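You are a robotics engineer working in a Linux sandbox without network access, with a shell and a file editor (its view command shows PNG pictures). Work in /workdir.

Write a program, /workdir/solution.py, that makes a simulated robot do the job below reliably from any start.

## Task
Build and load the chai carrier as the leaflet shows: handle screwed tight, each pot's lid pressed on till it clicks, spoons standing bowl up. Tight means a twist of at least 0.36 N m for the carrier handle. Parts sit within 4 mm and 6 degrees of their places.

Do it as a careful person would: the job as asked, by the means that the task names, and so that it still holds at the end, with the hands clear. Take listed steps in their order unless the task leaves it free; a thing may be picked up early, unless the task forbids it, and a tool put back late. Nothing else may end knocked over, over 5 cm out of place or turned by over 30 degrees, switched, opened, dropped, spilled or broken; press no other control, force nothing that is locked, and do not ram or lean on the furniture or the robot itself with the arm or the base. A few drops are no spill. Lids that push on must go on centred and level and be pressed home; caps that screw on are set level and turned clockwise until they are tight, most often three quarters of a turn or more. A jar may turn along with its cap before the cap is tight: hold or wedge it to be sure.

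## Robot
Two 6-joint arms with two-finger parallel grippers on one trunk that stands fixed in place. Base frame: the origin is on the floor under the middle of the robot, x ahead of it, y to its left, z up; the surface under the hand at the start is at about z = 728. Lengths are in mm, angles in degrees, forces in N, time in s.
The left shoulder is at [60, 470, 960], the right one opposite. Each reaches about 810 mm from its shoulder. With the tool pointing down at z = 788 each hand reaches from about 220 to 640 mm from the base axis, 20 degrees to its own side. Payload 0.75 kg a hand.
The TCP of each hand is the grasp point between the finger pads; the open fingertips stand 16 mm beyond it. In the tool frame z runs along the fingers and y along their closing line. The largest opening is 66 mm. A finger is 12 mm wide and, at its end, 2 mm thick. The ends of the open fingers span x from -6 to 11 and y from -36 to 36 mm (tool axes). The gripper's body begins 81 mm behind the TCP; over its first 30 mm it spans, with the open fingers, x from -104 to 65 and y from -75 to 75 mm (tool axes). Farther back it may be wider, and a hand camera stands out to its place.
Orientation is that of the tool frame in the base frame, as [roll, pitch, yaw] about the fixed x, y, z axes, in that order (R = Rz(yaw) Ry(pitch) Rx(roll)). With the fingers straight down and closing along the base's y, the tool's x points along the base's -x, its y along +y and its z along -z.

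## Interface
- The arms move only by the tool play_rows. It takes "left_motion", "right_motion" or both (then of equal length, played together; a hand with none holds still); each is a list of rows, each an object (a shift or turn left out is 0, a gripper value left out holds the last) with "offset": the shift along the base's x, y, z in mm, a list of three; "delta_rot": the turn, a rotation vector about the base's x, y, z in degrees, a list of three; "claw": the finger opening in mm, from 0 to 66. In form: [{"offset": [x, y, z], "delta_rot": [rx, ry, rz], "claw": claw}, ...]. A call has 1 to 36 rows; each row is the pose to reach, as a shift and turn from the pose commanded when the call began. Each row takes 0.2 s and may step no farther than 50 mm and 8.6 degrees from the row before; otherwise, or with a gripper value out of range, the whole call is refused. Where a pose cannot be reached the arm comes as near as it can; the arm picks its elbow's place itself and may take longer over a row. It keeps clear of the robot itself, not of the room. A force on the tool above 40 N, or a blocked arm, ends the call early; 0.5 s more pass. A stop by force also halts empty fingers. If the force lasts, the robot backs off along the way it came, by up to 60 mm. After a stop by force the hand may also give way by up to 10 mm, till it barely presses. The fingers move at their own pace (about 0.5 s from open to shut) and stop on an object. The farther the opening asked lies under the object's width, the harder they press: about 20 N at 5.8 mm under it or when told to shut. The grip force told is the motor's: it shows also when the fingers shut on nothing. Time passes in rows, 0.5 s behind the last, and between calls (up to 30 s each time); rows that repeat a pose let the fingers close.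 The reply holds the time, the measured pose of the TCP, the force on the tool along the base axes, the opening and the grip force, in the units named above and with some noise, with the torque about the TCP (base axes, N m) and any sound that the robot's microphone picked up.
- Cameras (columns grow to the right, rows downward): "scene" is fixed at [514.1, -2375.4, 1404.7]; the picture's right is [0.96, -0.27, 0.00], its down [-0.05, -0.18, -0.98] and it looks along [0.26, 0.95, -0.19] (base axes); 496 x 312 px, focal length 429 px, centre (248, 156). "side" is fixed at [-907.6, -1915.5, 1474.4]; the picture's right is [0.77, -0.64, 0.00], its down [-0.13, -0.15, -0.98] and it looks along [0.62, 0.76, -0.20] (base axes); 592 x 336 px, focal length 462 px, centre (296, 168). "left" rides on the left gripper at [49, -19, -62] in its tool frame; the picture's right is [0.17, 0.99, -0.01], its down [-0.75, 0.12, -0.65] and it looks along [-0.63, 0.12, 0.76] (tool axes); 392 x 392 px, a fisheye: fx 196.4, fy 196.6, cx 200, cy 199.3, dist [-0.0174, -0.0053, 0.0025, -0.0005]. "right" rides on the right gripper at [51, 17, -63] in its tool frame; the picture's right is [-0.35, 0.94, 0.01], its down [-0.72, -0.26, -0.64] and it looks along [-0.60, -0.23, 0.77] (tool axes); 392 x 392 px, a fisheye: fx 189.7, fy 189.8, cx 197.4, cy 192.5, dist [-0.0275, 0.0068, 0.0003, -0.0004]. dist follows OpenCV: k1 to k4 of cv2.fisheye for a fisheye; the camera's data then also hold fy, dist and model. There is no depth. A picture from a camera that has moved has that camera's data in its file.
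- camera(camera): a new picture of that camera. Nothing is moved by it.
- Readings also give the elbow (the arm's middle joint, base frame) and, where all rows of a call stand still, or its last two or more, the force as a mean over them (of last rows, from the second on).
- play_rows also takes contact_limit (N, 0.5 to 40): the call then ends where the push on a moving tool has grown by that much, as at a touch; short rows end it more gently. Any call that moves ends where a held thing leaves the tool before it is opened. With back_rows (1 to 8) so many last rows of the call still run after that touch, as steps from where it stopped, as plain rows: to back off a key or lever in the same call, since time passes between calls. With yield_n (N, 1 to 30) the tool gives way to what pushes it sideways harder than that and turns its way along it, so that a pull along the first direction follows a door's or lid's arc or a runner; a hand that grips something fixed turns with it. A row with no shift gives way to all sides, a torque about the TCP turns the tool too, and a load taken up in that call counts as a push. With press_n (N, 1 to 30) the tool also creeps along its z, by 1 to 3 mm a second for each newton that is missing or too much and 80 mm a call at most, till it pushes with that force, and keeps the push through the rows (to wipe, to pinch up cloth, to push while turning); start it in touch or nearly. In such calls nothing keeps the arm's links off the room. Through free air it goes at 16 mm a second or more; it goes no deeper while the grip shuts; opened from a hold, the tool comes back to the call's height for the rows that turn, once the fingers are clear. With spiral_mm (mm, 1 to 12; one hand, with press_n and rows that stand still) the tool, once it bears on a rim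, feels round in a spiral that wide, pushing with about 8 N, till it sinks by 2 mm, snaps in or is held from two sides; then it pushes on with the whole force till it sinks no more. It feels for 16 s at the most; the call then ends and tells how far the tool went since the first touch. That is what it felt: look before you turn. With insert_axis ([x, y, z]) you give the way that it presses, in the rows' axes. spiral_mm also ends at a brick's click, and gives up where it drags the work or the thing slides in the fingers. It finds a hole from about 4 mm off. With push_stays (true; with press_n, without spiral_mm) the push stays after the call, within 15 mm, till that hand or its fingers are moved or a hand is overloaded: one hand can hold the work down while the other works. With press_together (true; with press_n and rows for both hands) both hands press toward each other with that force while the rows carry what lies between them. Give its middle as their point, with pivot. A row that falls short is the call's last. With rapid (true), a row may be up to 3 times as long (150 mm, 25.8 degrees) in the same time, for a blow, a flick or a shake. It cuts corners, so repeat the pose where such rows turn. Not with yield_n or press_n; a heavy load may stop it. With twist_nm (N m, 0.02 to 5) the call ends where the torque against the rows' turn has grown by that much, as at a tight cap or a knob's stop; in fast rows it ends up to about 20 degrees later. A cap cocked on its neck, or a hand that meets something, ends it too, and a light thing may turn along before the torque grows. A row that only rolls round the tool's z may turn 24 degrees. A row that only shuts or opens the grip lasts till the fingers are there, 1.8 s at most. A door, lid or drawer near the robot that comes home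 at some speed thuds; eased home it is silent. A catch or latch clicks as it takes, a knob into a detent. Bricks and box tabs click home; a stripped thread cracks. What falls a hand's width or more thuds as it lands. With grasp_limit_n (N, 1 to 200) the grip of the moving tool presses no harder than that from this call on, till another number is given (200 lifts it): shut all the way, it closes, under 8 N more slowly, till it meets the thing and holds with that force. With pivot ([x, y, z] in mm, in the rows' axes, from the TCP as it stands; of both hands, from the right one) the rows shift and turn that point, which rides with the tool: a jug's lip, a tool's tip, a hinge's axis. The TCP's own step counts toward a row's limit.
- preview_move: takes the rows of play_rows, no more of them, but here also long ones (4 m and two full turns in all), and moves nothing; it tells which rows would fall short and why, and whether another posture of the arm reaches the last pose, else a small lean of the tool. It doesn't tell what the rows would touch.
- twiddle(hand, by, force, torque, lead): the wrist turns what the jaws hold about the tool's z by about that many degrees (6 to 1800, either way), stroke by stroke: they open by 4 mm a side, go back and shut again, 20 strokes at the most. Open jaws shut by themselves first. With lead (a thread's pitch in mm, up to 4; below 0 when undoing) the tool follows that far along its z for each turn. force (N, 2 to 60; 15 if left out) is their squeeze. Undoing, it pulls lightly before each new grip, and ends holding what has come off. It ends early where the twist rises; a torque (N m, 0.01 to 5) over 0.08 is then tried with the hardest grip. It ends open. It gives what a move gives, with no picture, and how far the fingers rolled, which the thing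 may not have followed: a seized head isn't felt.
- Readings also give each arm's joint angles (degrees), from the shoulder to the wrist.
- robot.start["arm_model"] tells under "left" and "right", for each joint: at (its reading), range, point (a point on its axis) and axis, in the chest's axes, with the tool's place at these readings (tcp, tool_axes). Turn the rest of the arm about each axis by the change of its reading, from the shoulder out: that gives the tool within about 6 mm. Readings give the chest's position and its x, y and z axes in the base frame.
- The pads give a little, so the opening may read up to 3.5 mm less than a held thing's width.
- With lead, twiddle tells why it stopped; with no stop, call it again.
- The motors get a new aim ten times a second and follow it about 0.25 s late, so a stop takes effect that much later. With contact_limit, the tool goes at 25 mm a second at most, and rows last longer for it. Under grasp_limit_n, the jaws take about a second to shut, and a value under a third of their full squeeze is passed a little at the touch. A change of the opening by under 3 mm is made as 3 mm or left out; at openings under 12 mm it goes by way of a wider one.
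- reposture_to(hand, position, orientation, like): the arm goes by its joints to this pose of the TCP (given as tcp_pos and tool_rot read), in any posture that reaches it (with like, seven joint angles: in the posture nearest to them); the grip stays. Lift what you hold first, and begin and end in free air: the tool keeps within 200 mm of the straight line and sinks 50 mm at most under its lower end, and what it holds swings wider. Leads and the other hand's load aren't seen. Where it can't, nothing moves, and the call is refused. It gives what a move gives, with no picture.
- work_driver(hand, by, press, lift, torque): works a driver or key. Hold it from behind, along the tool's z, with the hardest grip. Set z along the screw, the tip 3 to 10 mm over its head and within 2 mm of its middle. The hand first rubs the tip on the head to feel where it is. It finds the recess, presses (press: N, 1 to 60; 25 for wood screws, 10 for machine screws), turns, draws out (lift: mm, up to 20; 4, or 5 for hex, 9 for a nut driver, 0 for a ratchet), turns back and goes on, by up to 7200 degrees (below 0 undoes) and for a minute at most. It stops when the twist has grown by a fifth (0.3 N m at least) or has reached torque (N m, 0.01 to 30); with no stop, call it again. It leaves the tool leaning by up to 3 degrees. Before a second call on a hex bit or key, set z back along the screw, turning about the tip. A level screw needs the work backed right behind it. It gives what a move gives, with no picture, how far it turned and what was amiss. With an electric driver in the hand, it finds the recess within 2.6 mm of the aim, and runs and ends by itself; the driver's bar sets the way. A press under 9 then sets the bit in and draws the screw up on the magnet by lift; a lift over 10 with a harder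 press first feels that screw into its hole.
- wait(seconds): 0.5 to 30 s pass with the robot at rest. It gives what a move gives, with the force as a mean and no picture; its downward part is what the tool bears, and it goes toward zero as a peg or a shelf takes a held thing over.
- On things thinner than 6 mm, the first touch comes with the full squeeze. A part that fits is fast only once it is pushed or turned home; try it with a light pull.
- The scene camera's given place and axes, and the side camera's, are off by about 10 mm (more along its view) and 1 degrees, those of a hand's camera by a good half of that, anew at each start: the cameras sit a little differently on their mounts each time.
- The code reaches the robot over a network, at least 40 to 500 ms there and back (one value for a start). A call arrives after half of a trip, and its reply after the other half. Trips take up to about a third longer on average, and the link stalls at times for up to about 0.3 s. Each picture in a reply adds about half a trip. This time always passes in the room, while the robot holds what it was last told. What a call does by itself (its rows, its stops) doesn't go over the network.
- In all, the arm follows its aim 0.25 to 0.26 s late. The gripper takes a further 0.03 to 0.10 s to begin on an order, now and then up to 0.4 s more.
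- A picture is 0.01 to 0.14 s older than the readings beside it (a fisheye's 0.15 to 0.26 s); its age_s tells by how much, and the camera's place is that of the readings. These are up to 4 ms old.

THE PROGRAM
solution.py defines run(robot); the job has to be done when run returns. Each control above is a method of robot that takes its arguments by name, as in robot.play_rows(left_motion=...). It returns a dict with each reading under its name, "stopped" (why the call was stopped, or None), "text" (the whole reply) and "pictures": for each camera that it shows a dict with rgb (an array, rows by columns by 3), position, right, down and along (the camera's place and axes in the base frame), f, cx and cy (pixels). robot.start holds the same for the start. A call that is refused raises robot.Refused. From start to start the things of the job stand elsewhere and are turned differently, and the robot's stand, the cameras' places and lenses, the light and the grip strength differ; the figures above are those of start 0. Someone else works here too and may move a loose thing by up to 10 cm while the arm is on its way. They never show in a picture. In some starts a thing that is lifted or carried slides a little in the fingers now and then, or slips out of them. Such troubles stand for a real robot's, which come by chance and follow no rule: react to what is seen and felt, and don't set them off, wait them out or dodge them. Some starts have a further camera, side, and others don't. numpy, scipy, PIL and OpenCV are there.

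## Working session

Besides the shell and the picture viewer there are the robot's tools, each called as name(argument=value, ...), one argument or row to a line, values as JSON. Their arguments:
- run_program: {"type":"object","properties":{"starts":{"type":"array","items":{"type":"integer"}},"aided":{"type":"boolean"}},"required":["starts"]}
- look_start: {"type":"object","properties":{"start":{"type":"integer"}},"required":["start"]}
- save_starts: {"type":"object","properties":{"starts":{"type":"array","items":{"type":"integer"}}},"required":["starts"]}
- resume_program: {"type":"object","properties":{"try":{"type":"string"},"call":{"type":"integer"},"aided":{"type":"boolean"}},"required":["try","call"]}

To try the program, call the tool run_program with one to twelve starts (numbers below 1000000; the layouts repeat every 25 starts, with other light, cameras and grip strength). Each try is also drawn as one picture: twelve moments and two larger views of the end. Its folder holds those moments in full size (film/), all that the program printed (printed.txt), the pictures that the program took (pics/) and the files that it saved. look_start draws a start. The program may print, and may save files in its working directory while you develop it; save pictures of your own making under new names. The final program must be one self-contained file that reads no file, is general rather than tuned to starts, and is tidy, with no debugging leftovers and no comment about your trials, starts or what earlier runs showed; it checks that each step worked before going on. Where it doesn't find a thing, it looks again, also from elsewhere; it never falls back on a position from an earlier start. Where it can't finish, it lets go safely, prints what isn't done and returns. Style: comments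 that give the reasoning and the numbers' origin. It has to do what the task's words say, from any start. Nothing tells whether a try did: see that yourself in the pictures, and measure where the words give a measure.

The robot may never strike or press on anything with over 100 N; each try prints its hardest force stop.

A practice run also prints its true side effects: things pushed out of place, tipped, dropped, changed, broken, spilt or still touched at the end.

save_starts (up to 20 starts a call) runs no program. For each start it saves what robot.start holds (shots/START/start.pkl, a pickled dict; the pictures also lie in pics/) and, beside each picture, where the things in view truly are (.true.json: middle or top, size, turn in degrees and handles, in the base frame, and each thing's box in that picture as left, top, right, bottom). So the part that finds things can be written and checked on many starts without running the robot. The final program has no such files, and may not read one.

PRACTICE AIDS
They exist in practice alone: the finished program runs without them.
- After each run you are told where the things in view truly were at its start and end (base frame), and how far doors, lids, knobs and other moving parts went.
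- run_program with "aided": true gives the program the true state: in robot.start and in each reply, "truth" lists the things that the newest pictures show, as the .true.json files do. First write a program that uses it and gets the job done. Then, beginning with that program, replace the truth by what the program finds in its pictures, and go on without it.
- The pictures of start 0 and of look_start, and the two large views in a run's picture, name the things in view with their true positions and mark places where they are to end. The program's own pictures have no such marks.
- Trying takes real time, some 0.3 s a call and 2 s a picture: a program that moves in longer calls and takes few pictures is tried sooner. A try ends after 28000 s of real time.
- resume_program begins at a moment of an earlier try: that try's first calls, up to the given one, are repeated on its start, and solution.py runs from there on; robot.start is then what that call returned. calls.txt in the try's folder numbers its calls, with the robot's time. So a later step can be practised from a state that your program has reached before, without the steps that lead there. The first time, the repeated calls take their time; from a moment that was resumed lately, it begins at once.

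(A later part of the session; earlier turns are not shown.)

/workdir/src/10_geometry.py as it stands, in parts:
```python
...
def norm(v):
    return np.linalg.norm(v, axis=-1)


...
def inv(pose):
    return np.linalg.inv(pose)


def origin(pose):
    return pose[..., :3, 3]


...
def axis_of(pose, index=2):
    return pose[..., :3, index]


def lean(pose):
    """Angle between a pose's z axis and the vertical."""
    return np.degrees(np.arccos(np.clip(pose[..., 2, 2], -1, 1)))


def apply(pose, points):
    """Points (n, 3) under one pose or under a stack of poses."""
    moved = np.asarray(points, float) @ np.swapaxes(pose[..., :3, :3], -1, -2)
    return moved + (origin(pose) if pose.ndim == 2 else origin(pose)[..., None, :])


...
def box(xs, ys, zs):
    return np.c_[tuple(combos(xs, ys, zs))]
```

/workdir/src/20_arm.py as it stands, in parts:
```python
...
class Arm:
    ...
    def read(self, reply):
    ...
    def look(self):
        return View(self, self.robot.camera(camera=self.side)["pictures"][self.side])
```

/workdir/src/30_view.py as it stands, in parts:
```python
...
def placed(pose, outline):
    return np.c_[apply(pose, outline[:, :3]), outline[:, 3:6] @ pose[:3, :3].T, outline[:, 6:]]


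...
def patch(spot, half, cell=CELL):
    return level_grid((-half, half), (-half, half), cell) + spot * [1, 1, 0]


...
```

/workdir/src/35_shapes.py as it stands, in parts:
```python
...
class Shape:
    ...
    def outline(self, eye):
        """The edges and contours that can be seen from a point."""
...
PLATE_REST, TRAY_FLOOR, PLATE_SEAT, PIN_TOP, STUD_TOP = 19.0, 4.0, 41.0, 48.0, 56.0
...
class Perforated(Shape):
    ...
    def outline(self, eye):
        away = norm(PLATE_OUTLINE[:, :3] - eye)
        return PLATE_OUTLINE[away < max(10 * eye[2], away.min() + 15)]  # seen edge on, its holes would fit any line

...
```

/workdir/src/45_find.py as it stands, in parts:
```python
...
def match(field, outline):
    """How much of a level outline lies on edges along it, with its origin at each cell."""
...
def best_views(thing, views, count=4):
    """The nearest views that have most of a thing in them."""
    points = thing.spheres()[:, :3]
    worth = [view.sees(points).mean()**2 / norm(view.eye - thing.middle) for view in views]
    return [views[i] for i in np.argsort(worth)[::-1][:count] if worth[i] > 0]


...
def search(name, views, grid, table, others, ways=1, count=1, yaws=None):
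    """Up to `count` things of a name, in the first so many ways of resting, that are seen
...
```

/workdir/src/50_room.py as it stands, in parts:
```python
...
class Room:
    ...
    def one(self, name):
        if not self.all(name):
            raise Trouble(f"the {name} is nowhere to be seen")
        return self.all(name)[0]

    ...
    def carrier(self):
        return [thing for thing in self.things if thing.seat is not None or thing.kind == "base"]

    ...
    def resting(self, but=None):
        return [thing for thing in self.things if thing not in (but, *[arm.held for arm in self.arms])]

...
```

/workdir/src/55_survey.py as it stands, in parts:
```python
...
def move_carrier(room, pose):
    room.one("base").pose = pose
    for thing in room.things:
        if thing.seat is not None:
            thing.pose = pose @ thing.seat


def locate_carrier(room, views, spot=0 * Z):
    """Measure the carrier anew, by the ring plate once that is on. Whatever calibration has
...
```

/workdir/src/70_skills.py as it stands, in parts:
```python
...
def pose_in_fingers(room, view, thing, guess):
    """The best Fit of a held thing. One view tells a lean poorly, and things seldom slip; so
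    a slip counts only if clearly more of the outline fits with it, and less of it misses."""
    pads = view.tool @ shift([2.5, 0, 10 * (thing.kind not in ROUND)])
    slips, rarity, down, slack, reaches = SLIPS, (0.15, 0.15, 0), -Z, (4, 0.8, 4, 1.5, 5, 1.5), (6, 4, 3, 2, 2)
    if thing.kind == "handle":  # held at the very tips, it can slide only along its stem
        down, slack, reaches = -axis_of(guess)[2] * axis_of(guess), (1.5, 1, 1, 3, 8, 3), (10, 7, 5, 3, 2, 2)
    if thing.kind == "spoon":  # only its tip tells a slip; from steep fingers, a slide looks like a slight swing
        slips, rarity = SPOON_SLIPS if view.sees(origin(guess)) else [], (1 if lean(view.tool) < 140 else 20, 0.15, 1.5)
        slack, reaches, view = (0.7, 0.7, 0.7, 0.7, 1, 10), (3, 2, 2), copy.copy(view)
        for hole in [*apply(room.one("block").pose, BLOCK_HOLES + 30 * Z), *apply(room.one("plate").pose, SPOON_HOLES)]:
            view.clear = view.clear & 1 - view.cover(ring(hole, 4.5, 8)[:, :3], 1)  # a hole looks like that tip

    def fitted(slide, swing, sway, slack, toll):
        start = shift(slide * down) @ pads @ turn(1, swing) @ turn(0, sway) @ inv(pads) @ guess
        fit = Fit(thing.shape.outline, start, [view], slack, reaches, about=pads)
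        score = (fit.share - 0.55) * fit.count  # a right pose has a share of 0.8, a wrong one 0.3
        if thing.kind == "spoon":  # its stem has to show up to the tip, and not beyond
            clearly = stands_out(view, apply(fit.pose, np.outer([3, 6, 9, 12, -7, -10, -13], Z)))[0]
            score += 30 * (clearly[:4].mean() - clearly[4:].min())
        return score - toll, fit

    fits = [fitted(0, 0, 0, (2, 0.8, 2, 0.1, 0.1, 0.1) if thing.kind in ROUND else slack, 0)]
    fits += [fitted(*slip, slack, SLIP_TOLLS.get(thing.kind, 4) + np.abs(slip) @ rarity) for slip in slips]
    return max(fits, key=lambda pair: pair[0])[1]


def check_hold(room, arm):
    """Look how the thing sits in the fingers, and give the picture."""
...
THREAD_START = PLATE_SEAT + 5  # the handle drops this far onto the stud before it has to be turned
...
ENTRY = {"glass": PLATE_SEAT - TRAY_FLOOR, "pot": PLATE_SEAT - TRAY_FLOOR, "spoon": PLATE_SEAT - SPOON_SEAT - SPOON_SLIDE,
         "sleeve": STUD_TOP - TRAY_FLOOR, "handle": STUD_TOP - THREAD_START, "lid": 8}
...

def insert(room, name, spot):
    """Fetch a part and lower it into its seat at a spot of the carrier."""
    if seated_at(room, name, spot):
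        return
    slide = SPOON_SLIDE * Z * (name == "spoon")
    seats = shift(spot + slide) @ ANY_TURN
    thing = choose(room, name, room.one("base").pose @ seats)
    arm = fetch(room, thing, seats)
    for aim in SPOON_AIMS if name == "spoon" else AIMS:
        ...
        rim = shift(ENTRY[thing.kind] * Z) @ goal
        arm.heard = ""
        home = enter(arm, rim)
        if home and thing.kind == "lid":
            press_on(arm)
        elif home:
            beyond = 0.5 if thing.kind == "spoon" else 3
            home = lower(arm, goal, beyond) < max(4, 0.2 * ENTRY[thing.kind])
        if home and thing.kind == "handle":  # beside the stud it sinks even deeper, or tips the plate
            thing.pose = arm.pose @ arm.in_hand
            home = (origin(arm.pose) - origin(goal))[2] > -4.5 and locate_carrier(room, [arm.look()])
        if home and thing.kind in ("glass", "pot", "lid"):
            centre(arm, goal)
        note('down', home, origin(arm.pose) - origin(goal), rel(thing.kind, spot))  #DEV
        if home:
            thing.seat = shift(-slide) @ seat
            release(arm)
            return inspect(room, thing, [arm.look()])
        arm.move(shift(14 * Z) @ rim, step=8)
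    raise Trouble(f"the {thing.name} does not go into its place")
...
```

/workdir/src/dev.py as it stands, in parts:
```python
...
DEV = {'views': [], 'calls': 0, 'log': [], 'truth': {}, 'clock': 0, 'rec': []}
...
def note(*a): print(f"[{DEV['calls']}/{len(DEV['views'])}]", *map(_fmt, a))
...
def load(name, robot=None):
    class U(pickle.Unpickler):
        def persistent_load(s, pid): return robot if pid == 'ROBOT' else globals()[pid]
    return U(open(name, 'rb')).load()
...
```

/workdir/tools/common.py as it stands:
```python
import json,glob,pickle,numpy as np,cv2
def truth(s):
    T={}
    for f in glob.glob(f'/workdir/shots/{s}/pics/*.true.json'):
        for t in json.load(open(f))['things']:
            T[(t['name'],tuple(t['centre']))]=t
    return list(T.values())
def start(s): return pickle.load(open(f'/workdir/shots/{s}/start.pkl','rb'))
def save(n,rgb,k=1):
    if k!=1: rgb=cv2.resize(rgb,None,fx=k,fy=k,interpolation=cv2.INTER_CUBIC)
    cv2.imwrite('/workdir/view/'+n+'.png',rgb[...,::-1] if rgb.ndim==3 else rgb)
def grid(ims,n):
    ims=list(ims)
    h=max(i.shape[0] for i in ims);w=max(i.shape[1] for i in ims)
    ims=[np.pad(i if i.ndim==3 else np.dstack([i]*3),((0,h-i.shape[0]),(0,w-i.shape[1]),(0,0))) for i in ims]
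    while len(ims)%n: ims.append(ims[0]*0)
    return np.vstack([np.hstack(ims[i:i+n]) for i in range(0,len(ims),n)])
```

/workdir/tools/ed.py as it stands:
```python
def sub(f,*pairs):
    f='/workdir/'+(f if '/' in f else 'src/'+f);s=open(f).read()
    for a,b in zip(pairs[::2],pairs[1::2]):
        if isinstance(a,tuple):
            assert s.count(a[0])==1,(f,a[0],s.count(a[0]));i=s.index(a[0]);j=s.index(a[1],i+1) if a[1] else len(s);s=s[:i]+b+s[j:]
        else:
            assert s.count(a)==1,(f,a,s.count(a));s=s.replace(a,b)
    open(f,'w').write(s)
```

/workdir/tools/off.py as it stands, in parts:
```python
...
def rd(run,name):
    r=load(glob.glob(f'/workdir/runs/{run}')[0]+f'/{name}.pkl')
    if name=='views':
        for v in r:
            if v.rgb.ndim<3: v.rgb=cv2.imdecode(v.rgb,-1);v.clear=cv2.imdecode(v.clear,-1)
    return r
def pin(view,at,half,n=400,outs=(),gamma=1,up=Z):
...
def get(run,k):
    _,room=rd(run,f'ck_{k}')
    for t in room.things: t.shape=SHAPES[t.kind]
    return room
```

View /workdir/view/a.png

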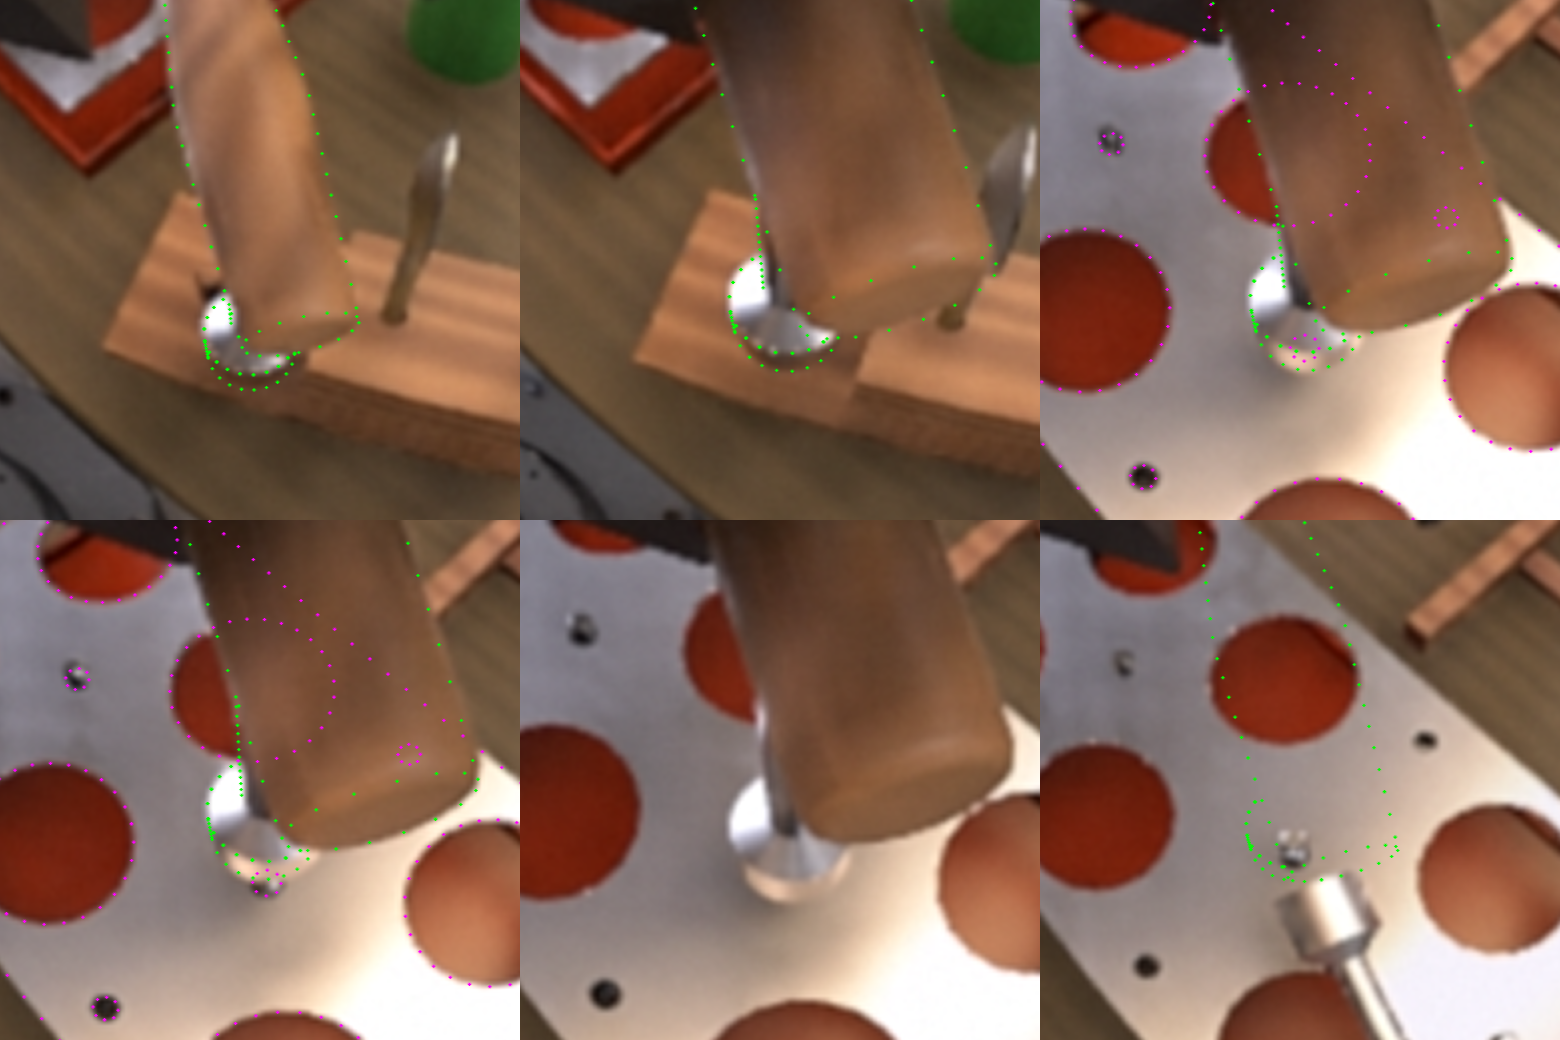

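```bash
cd /workdir/tools && cat > x.py <<'E'
from off import *
run='078_start1003'
L=rd(run,'log')
for c,name,kw,r in L:
    if 228<=c<=256 and 'right_tcp_pos' in r: print(c,name,r['right_tcp_pos'],r['right_gripper_width'],r['right_grip_force'],r['right_wrist_force'],r.get('sound'))
E
python3 x.py; grep -n -B2 -A22 '^GRIPS' /workdir/src/60_plan.py
```

```text
228 play_rows [278.4, -206.9, 860.9] 39.8 0.1 [0.7, 0.2, 4.9] None
229 play_rows [278.0, -206.7, 860.7] 18.9 32.9 [0.2, -1.4, 3.1] None
230 play_rows [277.7, -205.8, 891.8] 18.9 32.4 [0.4, 0.4, -9.3] None
232 play_rows [374.7, 21.2, 928.9] 18.9 32.7 [-10.7, -18.4, -4.3] None
233 play_rows [376.1, 33.8, 924.0] 18.9 33.0 [-7.7, -14.0, -3.2] None
235 play_rows [374.7, 32.9, 910.4] 18.9 33.3 [11.2, 19.6, -1.0] None
236 play_rows [376.2, 34.2, 914.3] 18.9 33.2 [7.8, 11.2, -3.5] None
237 play_rows [377.0, 32.4, 914.2] 18.9 33.6 [4.1, 7.9, -6.2] None
238 play_rows [376.2, 33.1, 916.0] 18.9 32.3 [-0.8, -2.4, -7.8] None
239 play_rows [376.4, 33.7, 910.0] 18.9 33.0 [11.0, 19.0, -0.8] None
240 play_rows [373.9, 32.2, 897.5] 17.0 33.1 [2.2, 4.3, -5.9] None
241 play_rows [374.3, 33.5, 896.5] 17.0 32.9 [9.1, 14.7, -0.8] None
242 play_rows [373.5, 33.8, 923.0] 17.0 33.5 [0.9, -0.4, -8.9] None
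243 play_rows [375.9, 33.7, 927.6] 17.0 33.0 [3.1, 4.8, -5.3] None
245 play_rows [371.9, 33.4, 912.7] 17.0 33.0 [2.2, 2.8, 2.7] None
246 play_rows [370.1, 32.9, 911.0] 17.0 33.7 [13.8, 22.4, 0.5] None
247 play_rows [371.7, 31.8, 912.7] 17.0 33.0 [13.0, 22.0, 0.4] None
248 play_rows [371.8, 31.6, 911.7] 17.0 33.2 [-11.3, -17.5, -3.9] None
249 play_rows [372.5, 32.4, 911.7] 17.0 33.1 [-8.5, -14.6, -2.9] None
250 play_rows [373.5, 33.2, 905.7] 16.8 33.0 [7.3, 12.7, 9.3] None
251 play_rows [374.1, 34.4, 903.7] 16.5 33.3 [5.5, 8.3, 11.1] None
253 play_rows [373.5, 33.1, 899.4] 28.6 0.1 [1.2, 2.8, 3.8] None
254 play_rows [367.2, 25.0, 948.4] 28.6 0.1 [0.8, 0.2, -7.2] None
256 play_rows [363.6, -408.4, 1009.9] 28.6 0.2 [10.5, 2.7, 1.5] None
18-
19-TILTS, FINE_TILTS = np.arange(0, 71, 7), np.arange(0, 43, 2)
20:GRIPS = {  # where the fingers aim, azimuths, tilts, how far short the TCP stays, width, opening, cost
21-    "glass": Grips((72 * Z, [0], TILTS, 0, 54, 66, 0), (76 * Z, [0, 5], TILTS[7:], 10, 54, 66, 1.5)),
22-    "pot": Grips((60 * Z, [0], TILTS, 2, 49.5, 66, 0)),
23-    "lid": Grips((24.5 * Z, [0], TILTS, 6.5, 16, 34, 0)),
24-    "sleeve": Grips((26 * Z, [0], TILTS, 3, 22, 40, 0.15), (28 * Z, [0], (37, 39, 41), 7, 22, 40, 0)),
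25-    # A spoon is held by its stem: its rounded bowl would swivel between the pads. Steep
26-    # fingers have to pass the bowl's flat faces; slanting ones reach under it from any side.
27-    "spoon": Grips((77 * Z, [0], np.arange(0, 71, 2.5), 10, 6, 22, 0),
28-                   (67 * Z, np.arange(15, 180, 15), TILTS[6:], 10, 6, 22, 0.3),
29-                   (67 * Z, [90], np.arange(42, 127, 7), 14, 6, 22, 1)),
30-    # The handle by its stem where it balances, by its bar from above, or, as it lies, across its bar.
31-    "handle": Grips(*[(z * Z, [90], np.arange(35, 127, 7), 10, 8, 26, cost) for z, cost in ((62, 1), (74, 0.1), (82, 0), (88, 0.1))],
32-                    (70 * Z, [70, 110], np.arange(42, 127, 14), 11.5, 8, 20, 0.8),
33-                    (92 * Z, [60, 68, 112, 120], np.arange(56, 99, 7), 11.5, 8, 20, 1.2),
34-                    (105 * Z, [90], np.arange(76, 127, 14), 10, 8, 26, 1),
35-                    (BAR_HEIGHT * Z, [0], TILTS[:4], 4, 18.5, 40, 0),
36-                    *[([x, 0, BAR_HEIGHT], np.arange(48, 133, 7), [76, 90], 9, 17, 31, 1, 90) for x in (24, -24)]),
37-    # The plate is held by a web between two holes near its middle; farther out it twists free.
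38-    "plate": Grips(([50, 0, -1.5], [0, 180], FINE_TILTS, 6, 28, 50, 1.5),
39-                   ([0, 40, -1.5], [270], FINE_TILTS, 6, 48, 66, 0), ([0, 40, -1.5], [90], FINE_TILTS, 6, 48, 66, 1)),
40-    "rest": Grips(*[(at, [90, 270], np.arange(0, 50, 4), 9, 12, 26, abs(at[1]) / 100)
41-                    for at in box((89, -89), (45, 24, -24, -45), [10])]),
42-}
--
51-CAMERA_AT = [50, 0, -62]  # in the tool's axes, about the same for both hands
52-# A camera that looks straight along a pot cannot tell its lean.
53:GRIPS["pot"].costs += 1.5 * (norm(apply(GRIPS["pot"].poses, [CAMERA_AT])[:, 0, :2]) < 33)
54-# It does not see a spoon's tip that lies behind the fingers, whose ends are 28 degrees in from it.
55-_sight = unit(origin(inv(GRIPS["spoon"].poses)) - CAMERA_AT)
56:GRIPS["spoon"].costs += 5 * (_sight[:, 0] < -np.sin(np.radians(22)))
57-# In a grip of under 31 N the plate sags about the closing line, till the fingers jam in its
58-# holes at a tilt of about 44 degrees. The nearer the grip is to that tilt, the better.
59-FIRM_GRIP = 31
60-SAGGING_GRIPS, _sagged = [Grips(([50, 0, -1.5], [180], tilts, 5, 28, 50, 2), ([0, 40, -1.5], [270], tilts, 5, 48, 66, 0))
61-                          for tilts in (FINE_TILTS, 44 + 0 * FINE_TILTS)]
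62-SAGGING_GRIPS.ends = _sagged
63-SAGGING_GRIPS.costs += (lean(SAGGING_GRIPS.poses) - lean(_sagged.poses)) / 20
64-for _grips in (GRIPS["plate"], _sagged):  # a camera that skims the plate tells poorly how it hangs
65-    _grips.costs += (50 / np.maximum(apply(_grips.poses, [CAMERA_AT])[:, 0, 2], 20))**2
66-# Once it is on the base, the plate is only pulled or held still, so any web will do.
67-WEB_GRIPS = Grips(*[([x, 0, -1.5], [0, 180], TILTS[:8], 6, 28, 50, 0) for x in (50, 128, -50, -128)],
68-                  *[([0, y, -1.5], [90, 270], TILTS[:8], 6, 48, 66, 0) for y in (40, -40)],
69-                  *[(at, [0, 180], TILTS[:8], 6, 8.5, 30, 1.5) for at in box((50, 128, -50, -128), (70, -70), [-1.5])],
70-                  *[(at, [90, 270], TILTS[:8], 6, 8.5, 30, 2) for at in box((158, -158), (40, -40), [-1.5])])
71-# In the carrier, only a spoon's bowl stands out over the glasses. Edge on, it is narrower.
72-BOWL_GRIPS = Grips(*[(z * Z, azimuths, TILTS, short, 7, opening, cost) for z, short, cost in ((104, 9, 0), (109, 12, 2))
73-                     for azimuths, opening in ((np.r_[0:360:10], 34), (np.r_[-30:31:10, 150:211:10], 24))])
74-# The turns about its own z under which a thing is the same to take, and the same once placed.
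75-ANY_TURN, HALF_TURN = turn(2, np.arange(0, 360, 10)), turn(2, np.array([0, 180]))
76-ROUND = ("glass", "pot", "lid", "sleeve")
77-BACK = 48.0  # the hand comes and goes along its fingers from this far off
78-# How far a thing is lifted to come free, or lowered to go home: the depth of its seat and more.
```

```bash
cd /workdir/tools && cat > x.py <<'E'
import glob,re
rows=[]
for f in sorted(glob.glob('/workdir/runs/0[4-7]*/printed.txt')):
    if int(f.split('/')[-2][:3])<49: continue
    t=re.sub(' +',' ',open(f).read());cur=None;ent=[]
    for l in t.split('\n'):
        m=re.search(r'PLAN (\w+( pot| lid)?) (left|right) (\w+) \S+ (\S+) (\S+) (\[.*?\])',l)
        if m: cur=m.group(1);tilt=m.group(6);g=m.group(7);ent=[]
        if cur=='handle':
            m=re.search(r'enter (\S+) \[(.*?)\] \[(.*?)\]',l)
            if m: ent.append((float(m.group(2).split()[2]),float(m.group(3).split()[2])))
            m=re.search(r'down (\w+) \[(.*?)\]',l)
            if m: rows.append((float(m.group(2).split()[2]),m.group(1),f.split('/')[-2],tilt,g,ent));ent=[]
rows.sort()
print(len(rows))
for r in rows[:8]+rows[-22:]: print(*r)
print([r[0] for r in rows])
E
python3 x.py
```

```text
114
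-6.0 True 050_start183 70.0 [ 0. 10.3 63.1] [(-9.3, 5.1)]
-4.6 False 078_start1003 14.0 [ 1.5 0. 135.7] [(-1.1, -0.8), (-13.5, -5.9)]
-1.7 True 067_start228 14.0 [ 1.5 0. 135.7] [(-6.7, 0.6)]
-1.5 True 067_start214 91.0 [ 4.3 10.7 94.3] [(-1.2, 9.0), (-1.5, -6.1), (-2.0, 11.6), (-2.3, 11.9), (-11.7, -11.8)]
-1.5 True 074_start241 76.0 [ 0. 10.3 105. ] [(-9.7, 2.7)]
-1.4 True 064_start215 49.0 [ 0. 9.2 78.7] [(-6.7, 3.4)]
-1.4 True 064_start893 63.0 [ 0. 10. 84.3] [(-7.8, 2.7)]
-1.3 True 067_start80 77.0 [ 0. 10.3 73.8] [(-8.0, 4.6)]
1.0 True 052_start223 90.0 [ 20.4 8.6 131.2] [(-5.6, 4.4)]
1.0 True 058_start252 56.0 [ 0. 6.9 81.7] [(-1.0, 5.6), (-8.9, -8.1)]
1.0 True 067_start225 63.0 [ 0. 7.8 80.8] [(-7.5, 1.9)]
1.1 True 052_start248 63.0 [-3.4 8.4 99.4] [(-8.9, 3.5)]
1.1 True 074_start245 56.0 [ 0. 6.9 89.7] [(0.7, 10.7), (-6.0, -7.3)]
1.2 True 051_start190 63.0 [ 0. 7.8 80.8] [(-6.4, 1.9)]
1.2 True 074_start234 56.0 [ 0. 6.9 89.7] [(-7.0, 2.6)]
1.3 True 050_start187 63.0 [ 0. 7.8 68.8] [(-6.4, 3.7)]
1.3 True 051_start196 56.0 [ 0. 6.9 89.7] [(-6.7, 2.7)]
1.6 True 050_start181 56.0 [ 0. 9.7 65.5] [(-8.5, 3.6)]
1.6 True 059_start402 56.0 [ 0. 6.9 89.7] [(-0.1, 7.2), (-7.0, -5.4)]
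1.6 True 067_start221 56.0 [ 0. 6.9 81.7] [(-7.7, -1.3)]
2.0 True 051_start194 77.0 [ 0. 9.2 78.7] [(-7.5, 4.0)]
2.0 True 052_start200 63.0 [ 0. 7.8 80.8] [(-8.0, 1.9)]
2.0 True 052_start209 56.0 [ 0. 6.9 89.7] [(-7.9, 3.3)]
2.2 True 051_start199 70.0 [ 0. 8.5 87.8] [(-5.9, 2.4)]
3.3 True 078_start1003 14.0 [ 1.5 0. 135.7] [(-4.6, 9.3)]
5.3 False 052_start205 84.0 [ 0. 10.2 86.6] [(-2.3, 7.2), (-2.7, -4.2), (-2.9, -3.3), (-3.3, 10.5), (-4.0, 10.0)]
5.6 False 052_start205 84.0 [ 0. 10.2 86.6] [(-2.2, 6.5), (-2.4, -3.8), (-2.6, -4.3), (-3.3, 9.7), (-3.8, 11.2), (-4.1, -6.1)]
6.3 False 052_start205 84.0 [ 0. 10.2 86.6] [(-2.3, 7.6), (-2.3, -2.9), (-2.4, -3.8), (-2.8, 11.9), (-3.1, 8.9), (-3.7, -5.8)]
6.5 False 052_start205 84.0 [ 0. 10.2 86.6] [(-1.8, 7.8), (-2.0, -4.3), (-2.4, -4.1), (-2.8, 10.5), (-3.2, 9.8), (-3.5, -6.3)]
8.4 False 067_start214 91.0 [ 4.3 10.7 94.3] [(-0.0, 8.6), (-0.4, -5.0), (-0.7, 11.7), (-0.9, 12.0), (-1.2, -5.8), (-1.6, -6.2)]
[-6.0, -4.6, -1.7, -1.5, -1.5, -1.4, -1.4, -1.3, -1.2, -1.2, -1.1, -1.1, -1.1, -1.1, -1.0, -1.0, -1.0, -1.0, -0.9, -0.9, -0.9, -0.9, -0.9, -0.9, -0.8, -0.8, -0.8, -0.8, -0.8, -0.8, -0.7, -0.7, -0.7, -0.7, -0.6, -0.6, -0.6, -0.6, -0.6, -0.5, -0.5, -0.3, -0.3, -0.3, -0.3, -0.3, -0.2, -0.2, -0.2, -0.1, -0.1, -0.1, -0.1, -0.1, -0.0, 0.0, 0.0, 0.1, 0.1, 0.1, 0.1, 0.1, 0.1, 0.2, 0.3, 0.3, 0.3, 0.3, 0.4, 0.4, 0.4, 0.4, 0.5, 0.5, 0.5, 0.5, 0.5, 0.5, 0.6, 0.6, 0.6, 0.6, 0.6, 0.7, 0.7, 0.7, 0.8, 0.8, 0.8, 0.9, 0.9, 1.0, 1.0, 1.0, 1.0, 1.1, 1.1, 1.2, 1.2, 1.3, 1.3, 1.6, 1.6, 1.6, 2.0, 2.0, 2.0, 2.2, 3.3, 5.3, 5.6, 6.3, 6.5, 8.4]
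```

```bash
cd /workdir/tools && cat par.sh; cat > e.py <<'E'
from ed import *
sub('70_skills.py',
'''        down, slack, reaches = -axis_of(guess)[2] * axis_of(guess), (1.5, 1, 1, 3, 8, 3), (10, 7, 5, 3, 2, 2)
''','''        down, slack, reaches = -axis_of(guess)[2] * axis_of(guess), (1.5, 1, 1, 3, 8, 3), (10, 7, 5, 3, 2, 2)
        slips = np.vstack([slips, box((-3, -6), [0], [0])])  # upward too, once it has landed on the stud's tip
''',
'''        if home and thing.kind == "handle":  # beside the stud it sinks even deeper, or tips the plate
            thing.pose = arm.pose @ arm.in_hand
            home = (origin(arm.pose) - origin(goal))[2] > -4.5 and locate_carrier(room, [arm.look()])
''','''        if home and thing.kind == "handle":
            home = on_stud(room, arm)
''',
'''def insert(room, name, spot):''','''def on_stud(room, arm):
    """Whether the held handle has gone down over the stud. That takes a look: the hand sinks as
    far where the socket goes beside the stud, or where the handle slides up between the pads."""
    seen = locate_carrier(room, [check_hold(room, arm)], STUD_TOP * Z)
    off = apply(inv(room.one("base").pose), origin(arm.held.pose)) - THREAD_START * Z
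    note('ON STUD', seen, off)  #DEV
    return seen and norm(off[:2]) < 5 and off[2] < 4


def insert(room, name, spot):''')
E
python3 e.py; cat > x.py <<'E'
from off import *
import off,re,io,contextlib
runs=[f.split('/')[-2] for f in sorted(glob.glob('/workdir/runs/0[5-7]*/ck_3.pkl'))]
for run in runs[::-1][int(sys.argv[1])::2]:
    try: t=re.sub(' +',' ',open(f'/workdir/runs/{run}/printed.txt').read())
    except: continue
    cur=None;ks=[];prev=''
    for l in t.split('\n'):
        m=re.search(r'PLAN (\w+)',l)
        if m: cur=m.group(1)
        m=re.match(r'\[(\d+)/(\d+)\] down (\w+) \[(.*?)\]',l)
        if m and cur=='handle' and 'carrier' in prev: ks.append((int(m.group(2))-1,m.group(3),m.group(4)))
        prev=l
    if not ks: continue
    try: V=load(f'/workdir/runs/{run}/views.pkl');R=rd(run,'rec');room=get(run,3)
    except Exception as e: continue
    for k,ok,d in ks:
        v=V[k];v.rgb=cv2.imdecode(v.rgb,-1);v.clear=cv2.imdecode(v.clear,-1)
        h=[r[3] for r in R if r[0]=='hold' and r[3][0]<k][-1];c=[r[3] for r in R if r[0]=='carrier' and r[3][0]<k][-1]
        move_carrier(room,c[2]@inv(room.one('plate').seat))
        th=room.one('handle');g=v.tool@inv(V[h[0]].tool)@h[2]
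        with contextlib.redirect_stdout(io.StringIO()):
            fit=pose_in_fingers(room,v,th,g);th.pose=fit.pose if fit.share>.4 else g
            seen=locate_carrier(room,[v],STUD_TOP*Z)
        o=apply(inv(room.one('base').pose),origin(th.pose))-THREAD_START*Z
        print('%.1f %.1f'%(o[2],norm(o[:2])),run,ok,d,seen,'%.2f'%fit.share,origin(th.pose)-origin(g),flush=True)
E
time ./par.sh x.py > /tmp/o.txt; sort -n /tmp/o.txt | (head -4; echo ..) ; sort -n /tmp/o.txt | tail -8; sort -n -k2 /tmp/o.txt | tail -4; wc -l /tmp/o.txt; grep -c False /tmp/o.txt
```

```text
#!/bin/bash
export OMP_NUM_THREADS=1 OPENBLAS_NUM_THREADS=1
(python3 "$1" 0 "${@:2}" > /tmp/a.txt 2>/tmp/ea.txt & python3 "$1" 1 "${@:2}" > /tmp/b.txt 2>/tmp/eb.txt; wait); cat /tmp/a.txt /tmp/b.txt | sed 's/np.float..//g' | sort -s -n -k1,1; cat /tmp/ea.txt /tmp/eb.txt | grep -v '[~^]\{3\}' | tail -7
-2.2 9.6 050_start183 True  0.7 0.1 -6.  True 0.58 [-0.34  9.36  4.08]
-1.7 0.4 050_start180 True -0.2 -1.1 -1.1 True 0.72 [-0.66  0.85 -0.68]
-1.6 1.8 067_start214 True  0.1 -2. -1.5 True 0.73 [-0.71  0.98  0.31]
-1.6 2.2 067_start55 True  0.2 1. -0.5 True 0.73 [-0.63 -4.31 -0.47]
..
1.0 2.3 074_start234 True -0.1 -0.1 1.2 True 0.90 [ 0.37 -2.23 -0.1 ]
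1.3 1.9 052_start248 True  1. -0.9 1.1 True 0.82 [ 0.47 -1.79 -0.01]
1.3 2.0 050_start187 True 0.4 0.8 1.3 True 0.80 [ 1.58 -1.78  0.08]
1.4 2.6 067_start221 True -0.1 0.5 1.6 True 0.81 [ 0.26 -1.85  0.1 ]
1.5 2.8 052_start209 True  0.2 -0.7 2.  True 0.86 [ 0.84 -1.85 -0.07]
1.8 1.7 059_start402 True  0.4 -0.5 1.6 True 0.91 [-1.77 -1.59  0.22]
3.1 3.7 051_start196 True 0.3 0.1 1.3 True 0.84 [ 1.84 -3.24  1.97]
8.8 2.2 078_start1003 True 1.7 2. 3.3 True 0.83 [-3.88 -5.69  5.23]
1.4 2.6 067_start221 True -0.1 0.5 1.6 True 0.81 [ 0.26 -1.85  0.1 ]
1.5 2.8 052_start209 True  0.2 -0.7 2.  True 0.86 [ 0.84 -1.85 -0.07]
3.1 3.7 051_start196 True 0.3 0.1 1.3 True 0.84 [ 1.84 -3.24  1.97]
-2.2 9.6 050_start183 True  0.7 0.1 -6.  True 0.58 [-0.34  9.36  4.08]
101 /tmp/o.txt
0
real	0m30.951s
user	0m45.460s
sys	0m2.213s
```

```bash
cd /workdir/tools && cat > e.py <<'E'
from ed import *
sub('70_skills.py','norm(off[:2]) < 5 and off[2] < 4','norm(off[:2]) < 6 and off[2] < ENTRY["handle"] / 2')
E
python3 e.py; cat > x.py <<'E'
from off import *
import off,re,io,contextlib
runs=[f.split('/')[-2] for f in sorted(glob.glob('/workdir/runs/0[5-7]*/ck_3.pkl'))]
for run in runs[::-1][int(sys.argv[1])::2]:
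    try: V=load(f'/workdir/runs/{run}/views.pkl');R=rd(run,'rec');room=get(run,3)
    except Exception as e: continue
    H={r[3][0]:r[3][2] for r in R if r[0]=='hold' and r[3][1]=='handle'}
    for k,_,g in [r[3] for r in R if r[0]=='prior' and r[3][1]=='handle']:
        v=V[k];v.rgb=cv2.imdecode(v.rgb,-1);v.clear=cv2.imdecode(v.clear,-1)
        th=room.one('handle')
        fit=pose_in_fingers(room,v,th,g)
        d=apply(inv(H[k]),origin(fit.pose))
        print('%.1f'%norm(d),run,k,'%.2f'%fit.share,d,apply(inv(g),origin(v.tool)),flush=True)
E
time ./par.sh x.py > /tmp/o.txt; tail -12 /tmp/o.txt; wc -l /tmp/o.txt
```

```text
0.8 050_start181 71 0.86 [0.04 0.67 0.43] [-0.58 10.42 61.82]
0.9 078_start1006 68 0.84 [0.39 0.61 0.52] [-0.23 11.51 78.12]
1.1 050_start180 70 0.83 [ 1.06  0.22 -0.21] [ 0.04  6.68 77.34]
1.3 050_start181 70 0.75 [-0.34  1.27  0.17] [ 0.3   8.92 63.85]
1.8 050_start180 69 0.71 [ 0.35 -0.1  -1.75] [-0.24  8.17 78.84]
2.1 050_start187 73 0.63 [-0.14 -0.87  1.91] [ 0.09  9.15 67.19]
3.1 050_start182 66 0.88 [-1.15  2.86 -0.25] [ 4.11 10.5  96.25]
3.7 050_start176 65 0.91 [-0.12  3.74  0.09] [ 3.42  9.27 98.31]
5.8 050_start176 64 0.91 [-2.04 -5.43  0.15] [ 4.13 10.65 98.61]
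6.6 050_start187 74 0.72 [-2.22 -6.08  1.22] [ 0.98 19.93 65.99]
8.7 050_start183 66 0.68 [-2.41  8.37  0.45] [ 0.16  9.52 61.78]
13.5 050_start183 68 0.60 [ 5.08 12.51  0.21] [-1.75 25.25 64.42]
260 /tmp/o.txt
real	0m52.741s
user	1m40.435s
sys	0m1.140s
```

```bash
cd /workdir && cat src/50_room.py | sed -n 1,125p
```

```text
# --------------------------------------------------------------------------------------
# What stands where, and ways through it.
# --------------------------------------------------------------------------------------
# The rest of the hand in tool axes, as convex pieces (from the task's figures and from
# pictures of one hand by the other): the fingers' rail, the wrist, the bracket on its back.
HAND_BODY = [box((-30, 25), (-75, 75), (-76, -102)), box((-32, 28), (-30, 30), (-100, -215)),
             box((-115, -30), (-23, 23), (-88, -137))]
CAMERA_BODY = box((-14, 14), (-14, 14), (3, -20))  # in the camera's axes
# The robot's own deck, where rows are cut short: it ends at x = 180 and z = 840, and bears the arms' feet.
DECK = np.vstack([rod([x, -600, 820], [x, 600, 820], 21, 15) for x in (160, 125)]
                 + [rod([100, y, 860], [60, y, 990], 70, 45) for y in (-470, 470)])
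# A way leaves each of its ends by one of these steps aside, and then by one of the rises.
SIDESTEPS = [0 * Z, *[far * heading(angle) + 15 * Z for far in (35, 75) for angle in range(0, 360, 45)]]
KEPT_LEVEL = ("pot", "plate")  # one would spill, the other swing in the fingers
RISES = (0, 50, 100, 160, 220)
RESERVE = 2.5  # room that a plan leaves, since a grip never comes out quite as planned


def hand_pieces(arm):
    return HAND_BODY + [apply(arm.told_mount, CAMERA_BODY)]


def clearance(poses, pieces, obstacles, floor=-np.inf):
    """Least gap between the convex pieces, at each of the poses, and the spheres or the
    floor. Gaps over 30 mm are not told apart."""
    if len(poses) > 300:  # in lots, to spare memory
        return np.concatenate([clearance(lot, pieces, obstacles, floor)
                               for lot in np.array_split(poses, len(poses) // 300 + 1)])
    gap = np.full(len(poses), 30.0)
    for piece in pieces if len(poses) else []:
        corners = apply(poses, piece)
        gap = np.minimum(gap, corners[..., 2].min(1) - floor)
        reach = obstacles[:, 3:] + 30
        near = obstacles[np.all((obstacles[:, :3] + reach > corners.min((0, 1)))
                                & (obstacles[:, :3] - reach < corners.max((0, 1))), 1)]
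        apart = cdist(corners.mean(1), near[:, :3]) - near[:, 3] - norm(piece - piece.mean(0)).max()
        i, j = np.nonzero(apart < gap[:, None])
        local = np.einsum("nij,ni->nj", poses[i, :3, :3], near[j, :3] - origin(poses)[i])
        faces = faces_of(piece)
        np.minimum.at(gap, i, (local @ faces[:, :3].T + faces[:, 3]).max(1) - near[j, 3])
    return gap


class Room:
    """The table and everything on it, as spheres that the hands keep away from."""

    def __init__(self, robot):
        self.arms = [Arm(robot, "left"), Arm(robot, "right")]
        self.arms[1].partner, self.arms[0].partner = self.arms
        self.table = TABLE_ABOUT
        # Till the table has been surveyed, nothing goes lower than the tallest part stands.
        self.floor = TABLE_ABOUT + 160
        self.centre = None  # the spot of the table where the ring plate lay
        self.facing = 0.0  # the way from there to the back of the table
        self.ground = None  # the sides of the patch of table that the parts stood on
        self.things, self.fixtures = [], [DECK]
        self.wanted = dict(STOCK)  # how many of each thing there have to be
        self.homes = {}  # where the things stood that are moved only for a while
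        self.in_work = None  # the thing that was handled last
        self.failed = []  # tool poses at which something went wrong
        self.reserve = RESERVE

    def all(self, name):
        return [thing for thing in self.things if thing.name == name]

    def one(self, name):
        if not self.all(name):
            raise Trouble(f"the {name} is nowhere to be seen")
        return self.all(name)[0]

    def loose(self, name):
        return [thing for thing in self.all(name) if thing.seat is None]

    def carrier(self):
        return [thing for thing in self.things if thing.seat is not None or thing.kind == "base"]

    def top_of_carrier(self):
        return self.one("plate" if any(thing.kind == "plate" for thing in self.carrier()) else "base")

    def on_table(self, ahead, aside):
        """Spots so far from the centre toward the back of the table, and so far to its left."""
        return apply(shift(self.centre) @ turn(2, self.facing), box(ahead, aside, [0]))

    def nearest_arm(self, point):
        return min(self.arms, key=lambda arm: norm(origin(arm.shoulder) - point))

    def resting(self, but=None):
        return [thing for thing in self.things if thing not in (but, *[arm.held for arm in self.arms])]

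    def obstacles(self, ignore=()):
        return np.vstack([t.spheres() for t in self.resting() if t not in ignore] + self.fixtures)

    def body_of(self, arm):
        """An arm's hand, forearm and load, as an obstacle to the other arm."""
        wrist = apply(arm.pose, -HAND * Z)
        hand = [(a + b) / 2 for piece in hand_pieces(arm) for i, a in enumerate(piece) for b in piece[i:]]
        parts = [spheres(apply(arm.pose, np.vstack(finger_pieces(arm.width) + hand)), 12),
                 rod(apply(arm.pose, -70 * Z), wrist, 35, 25), rod(wrist, arm.reply[arm.side + "_elbow"], 45, 40)]
        if arm.held:
            arm.held.pose = arm.pose @ arm.in_hand
            parts.append(arm.held.spheres())
        return np.vstack(parts)

    def home(self, arm):
        """Out to the arm's own side, high over the table and out of the other's way."""
        return arm.solve(aimed(origin(arm.nominal) + [300, -60 * arm.sign, 110 if arm.held else 50], -12 * arm.sign, 10))[0]

    def raised(self, arm, q, rise):
        """The way straight up from a posture, drawn in toward the shoulder where it must be."""
        pose = arm.true_pose(q)
        for back in (0, 0.3, 0.6, 1.0) if rise else ():
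            path = arm.straight(shift(rise * (Z - back * heading(arm.outward(origin(pose))))) @ pose, q, 20)
            if path is not None:
                return path
        return []

    def route(self, arm, goal):
        """Motor angles that lead to a posture without touching anything, or None."""
        pieces = finger_pieces(arm.width) + hand_pieces(arm)
        if arm.held:
            pieces += [apply(arm.in_hand, piece) for piece in arm.held.shape.pieces]
        ends, other = arm.true_pose(np.array([arm.q, goal])), self.body_of(arm.partner)
        other[:, 3] += max(clearance(ends, pieces, other).min() - 12, 0)  # a wide berth, if the ends allow
        obstacles = np.vstack([self.obstacles(), other])
        end_gaps = clearance(ends, pieces, obstacles, self.floor)
```

```bash
cd /workdir/tools && cat > x.py <<'E'
from off import *
run='078_start1003'
V=rd(run,'views');room=get(run,3);base=room.one('base')
room.things.remove(room.one('handle'))
ims=[]
for a,b in ((78,81),(83,86),(83,104),(105,123)):
    views=V[a:b]
    others=[t for t in room.resting() if t not in room.carrier()]
    f=search('handle',views,patch(base.middle,190),room.table+PLATE_SEAT,others)
    print(a,b,[(t.middle,t.merit,lean(t.pose)) for t in f],[(round(s,2),round(t.merit,2),t.middle) for s,t in DEV['rec'][-1][3][1]])
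    t=DEV['rec'][-1][3][1][0][1]
    for v in best_views(t,views,2): ims.append(pin(v,t.middle,110,400,[placed(t.pose,t.shape.outline(apply(inv(t.pose),v.eye)))]))
save('a',grid(ims,4))
E
python3 x.py
```

```text
78 81 [] [(np.float64(0.69), 0.93, array([474.49,   4.11, 773.59])), (np.float64(0.68), 0.94, array([377.51, 185.57, 761.02])), (np.float64(0.64), 0.85, array([279.43, -49.43, 766.3 ])), (np.float64(0.63), 0.9, array([503.14, -84.48, 768.19])), (np.float64(0.57), 0.82, array([440.09, 116.2 , 773.05]))]
83 86 [(array([477.14, -65.21, 767.34]), 1.0320947023549139, np.float64(82.32023748732182))] [(np.float64(0.78), 1.03, array([477.14, -65.21, 767.34])), (np.float64(0.7), 0.95, array([ 349.23, -131.72,  765.21])), (np.float64(0.68), 0.94, array([334.55, -64.79, 771.74])), (np.float64(0.67), 0.93, array([365.64,   7.96, 770.46])), (np.float64(0.65), 0.92, array([347.07, -24.06, 770.46]))]
83 104 [(array([331.68, -59.66, 772.83]), 1.0560294778751391, np.float64(88.48522203578975))] [(np.float64(0.76), 1.06, array([331.68, -59.66, 772.83])), (np.float64(0.72), 0.98, array([336.63, -46.53, 772.4 ])), (np.float64(0.69), 0.98, array([382.15, 184.43, 761.37])), (np.float64(0.62), 0.89, array([297.45,  69.24, 769.33])), (np.float64(0.6), 0.82, array([303.71, 157.04, 771.41]))]
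105 123 [(array([ 353.8 , -132.16,  767.21]), 1.0868277482491078, np.float64(87.38857505855347))] [(np.float64(0.76), 1.09, array([ 353.8 , -132.16,  767.21])), (np.float64(0.76), 1.05, array([339.35, -52.01, 770.06])), (np.float64(0.76), 1.02, array([332.03, -65.87, 770.06])), (np.float64(0.75), 1.06, array([350.32, -13.42, 767.56])), (np.float64(0.65), 0.89, array([280.8 , -93.44, 777.66]))]
```

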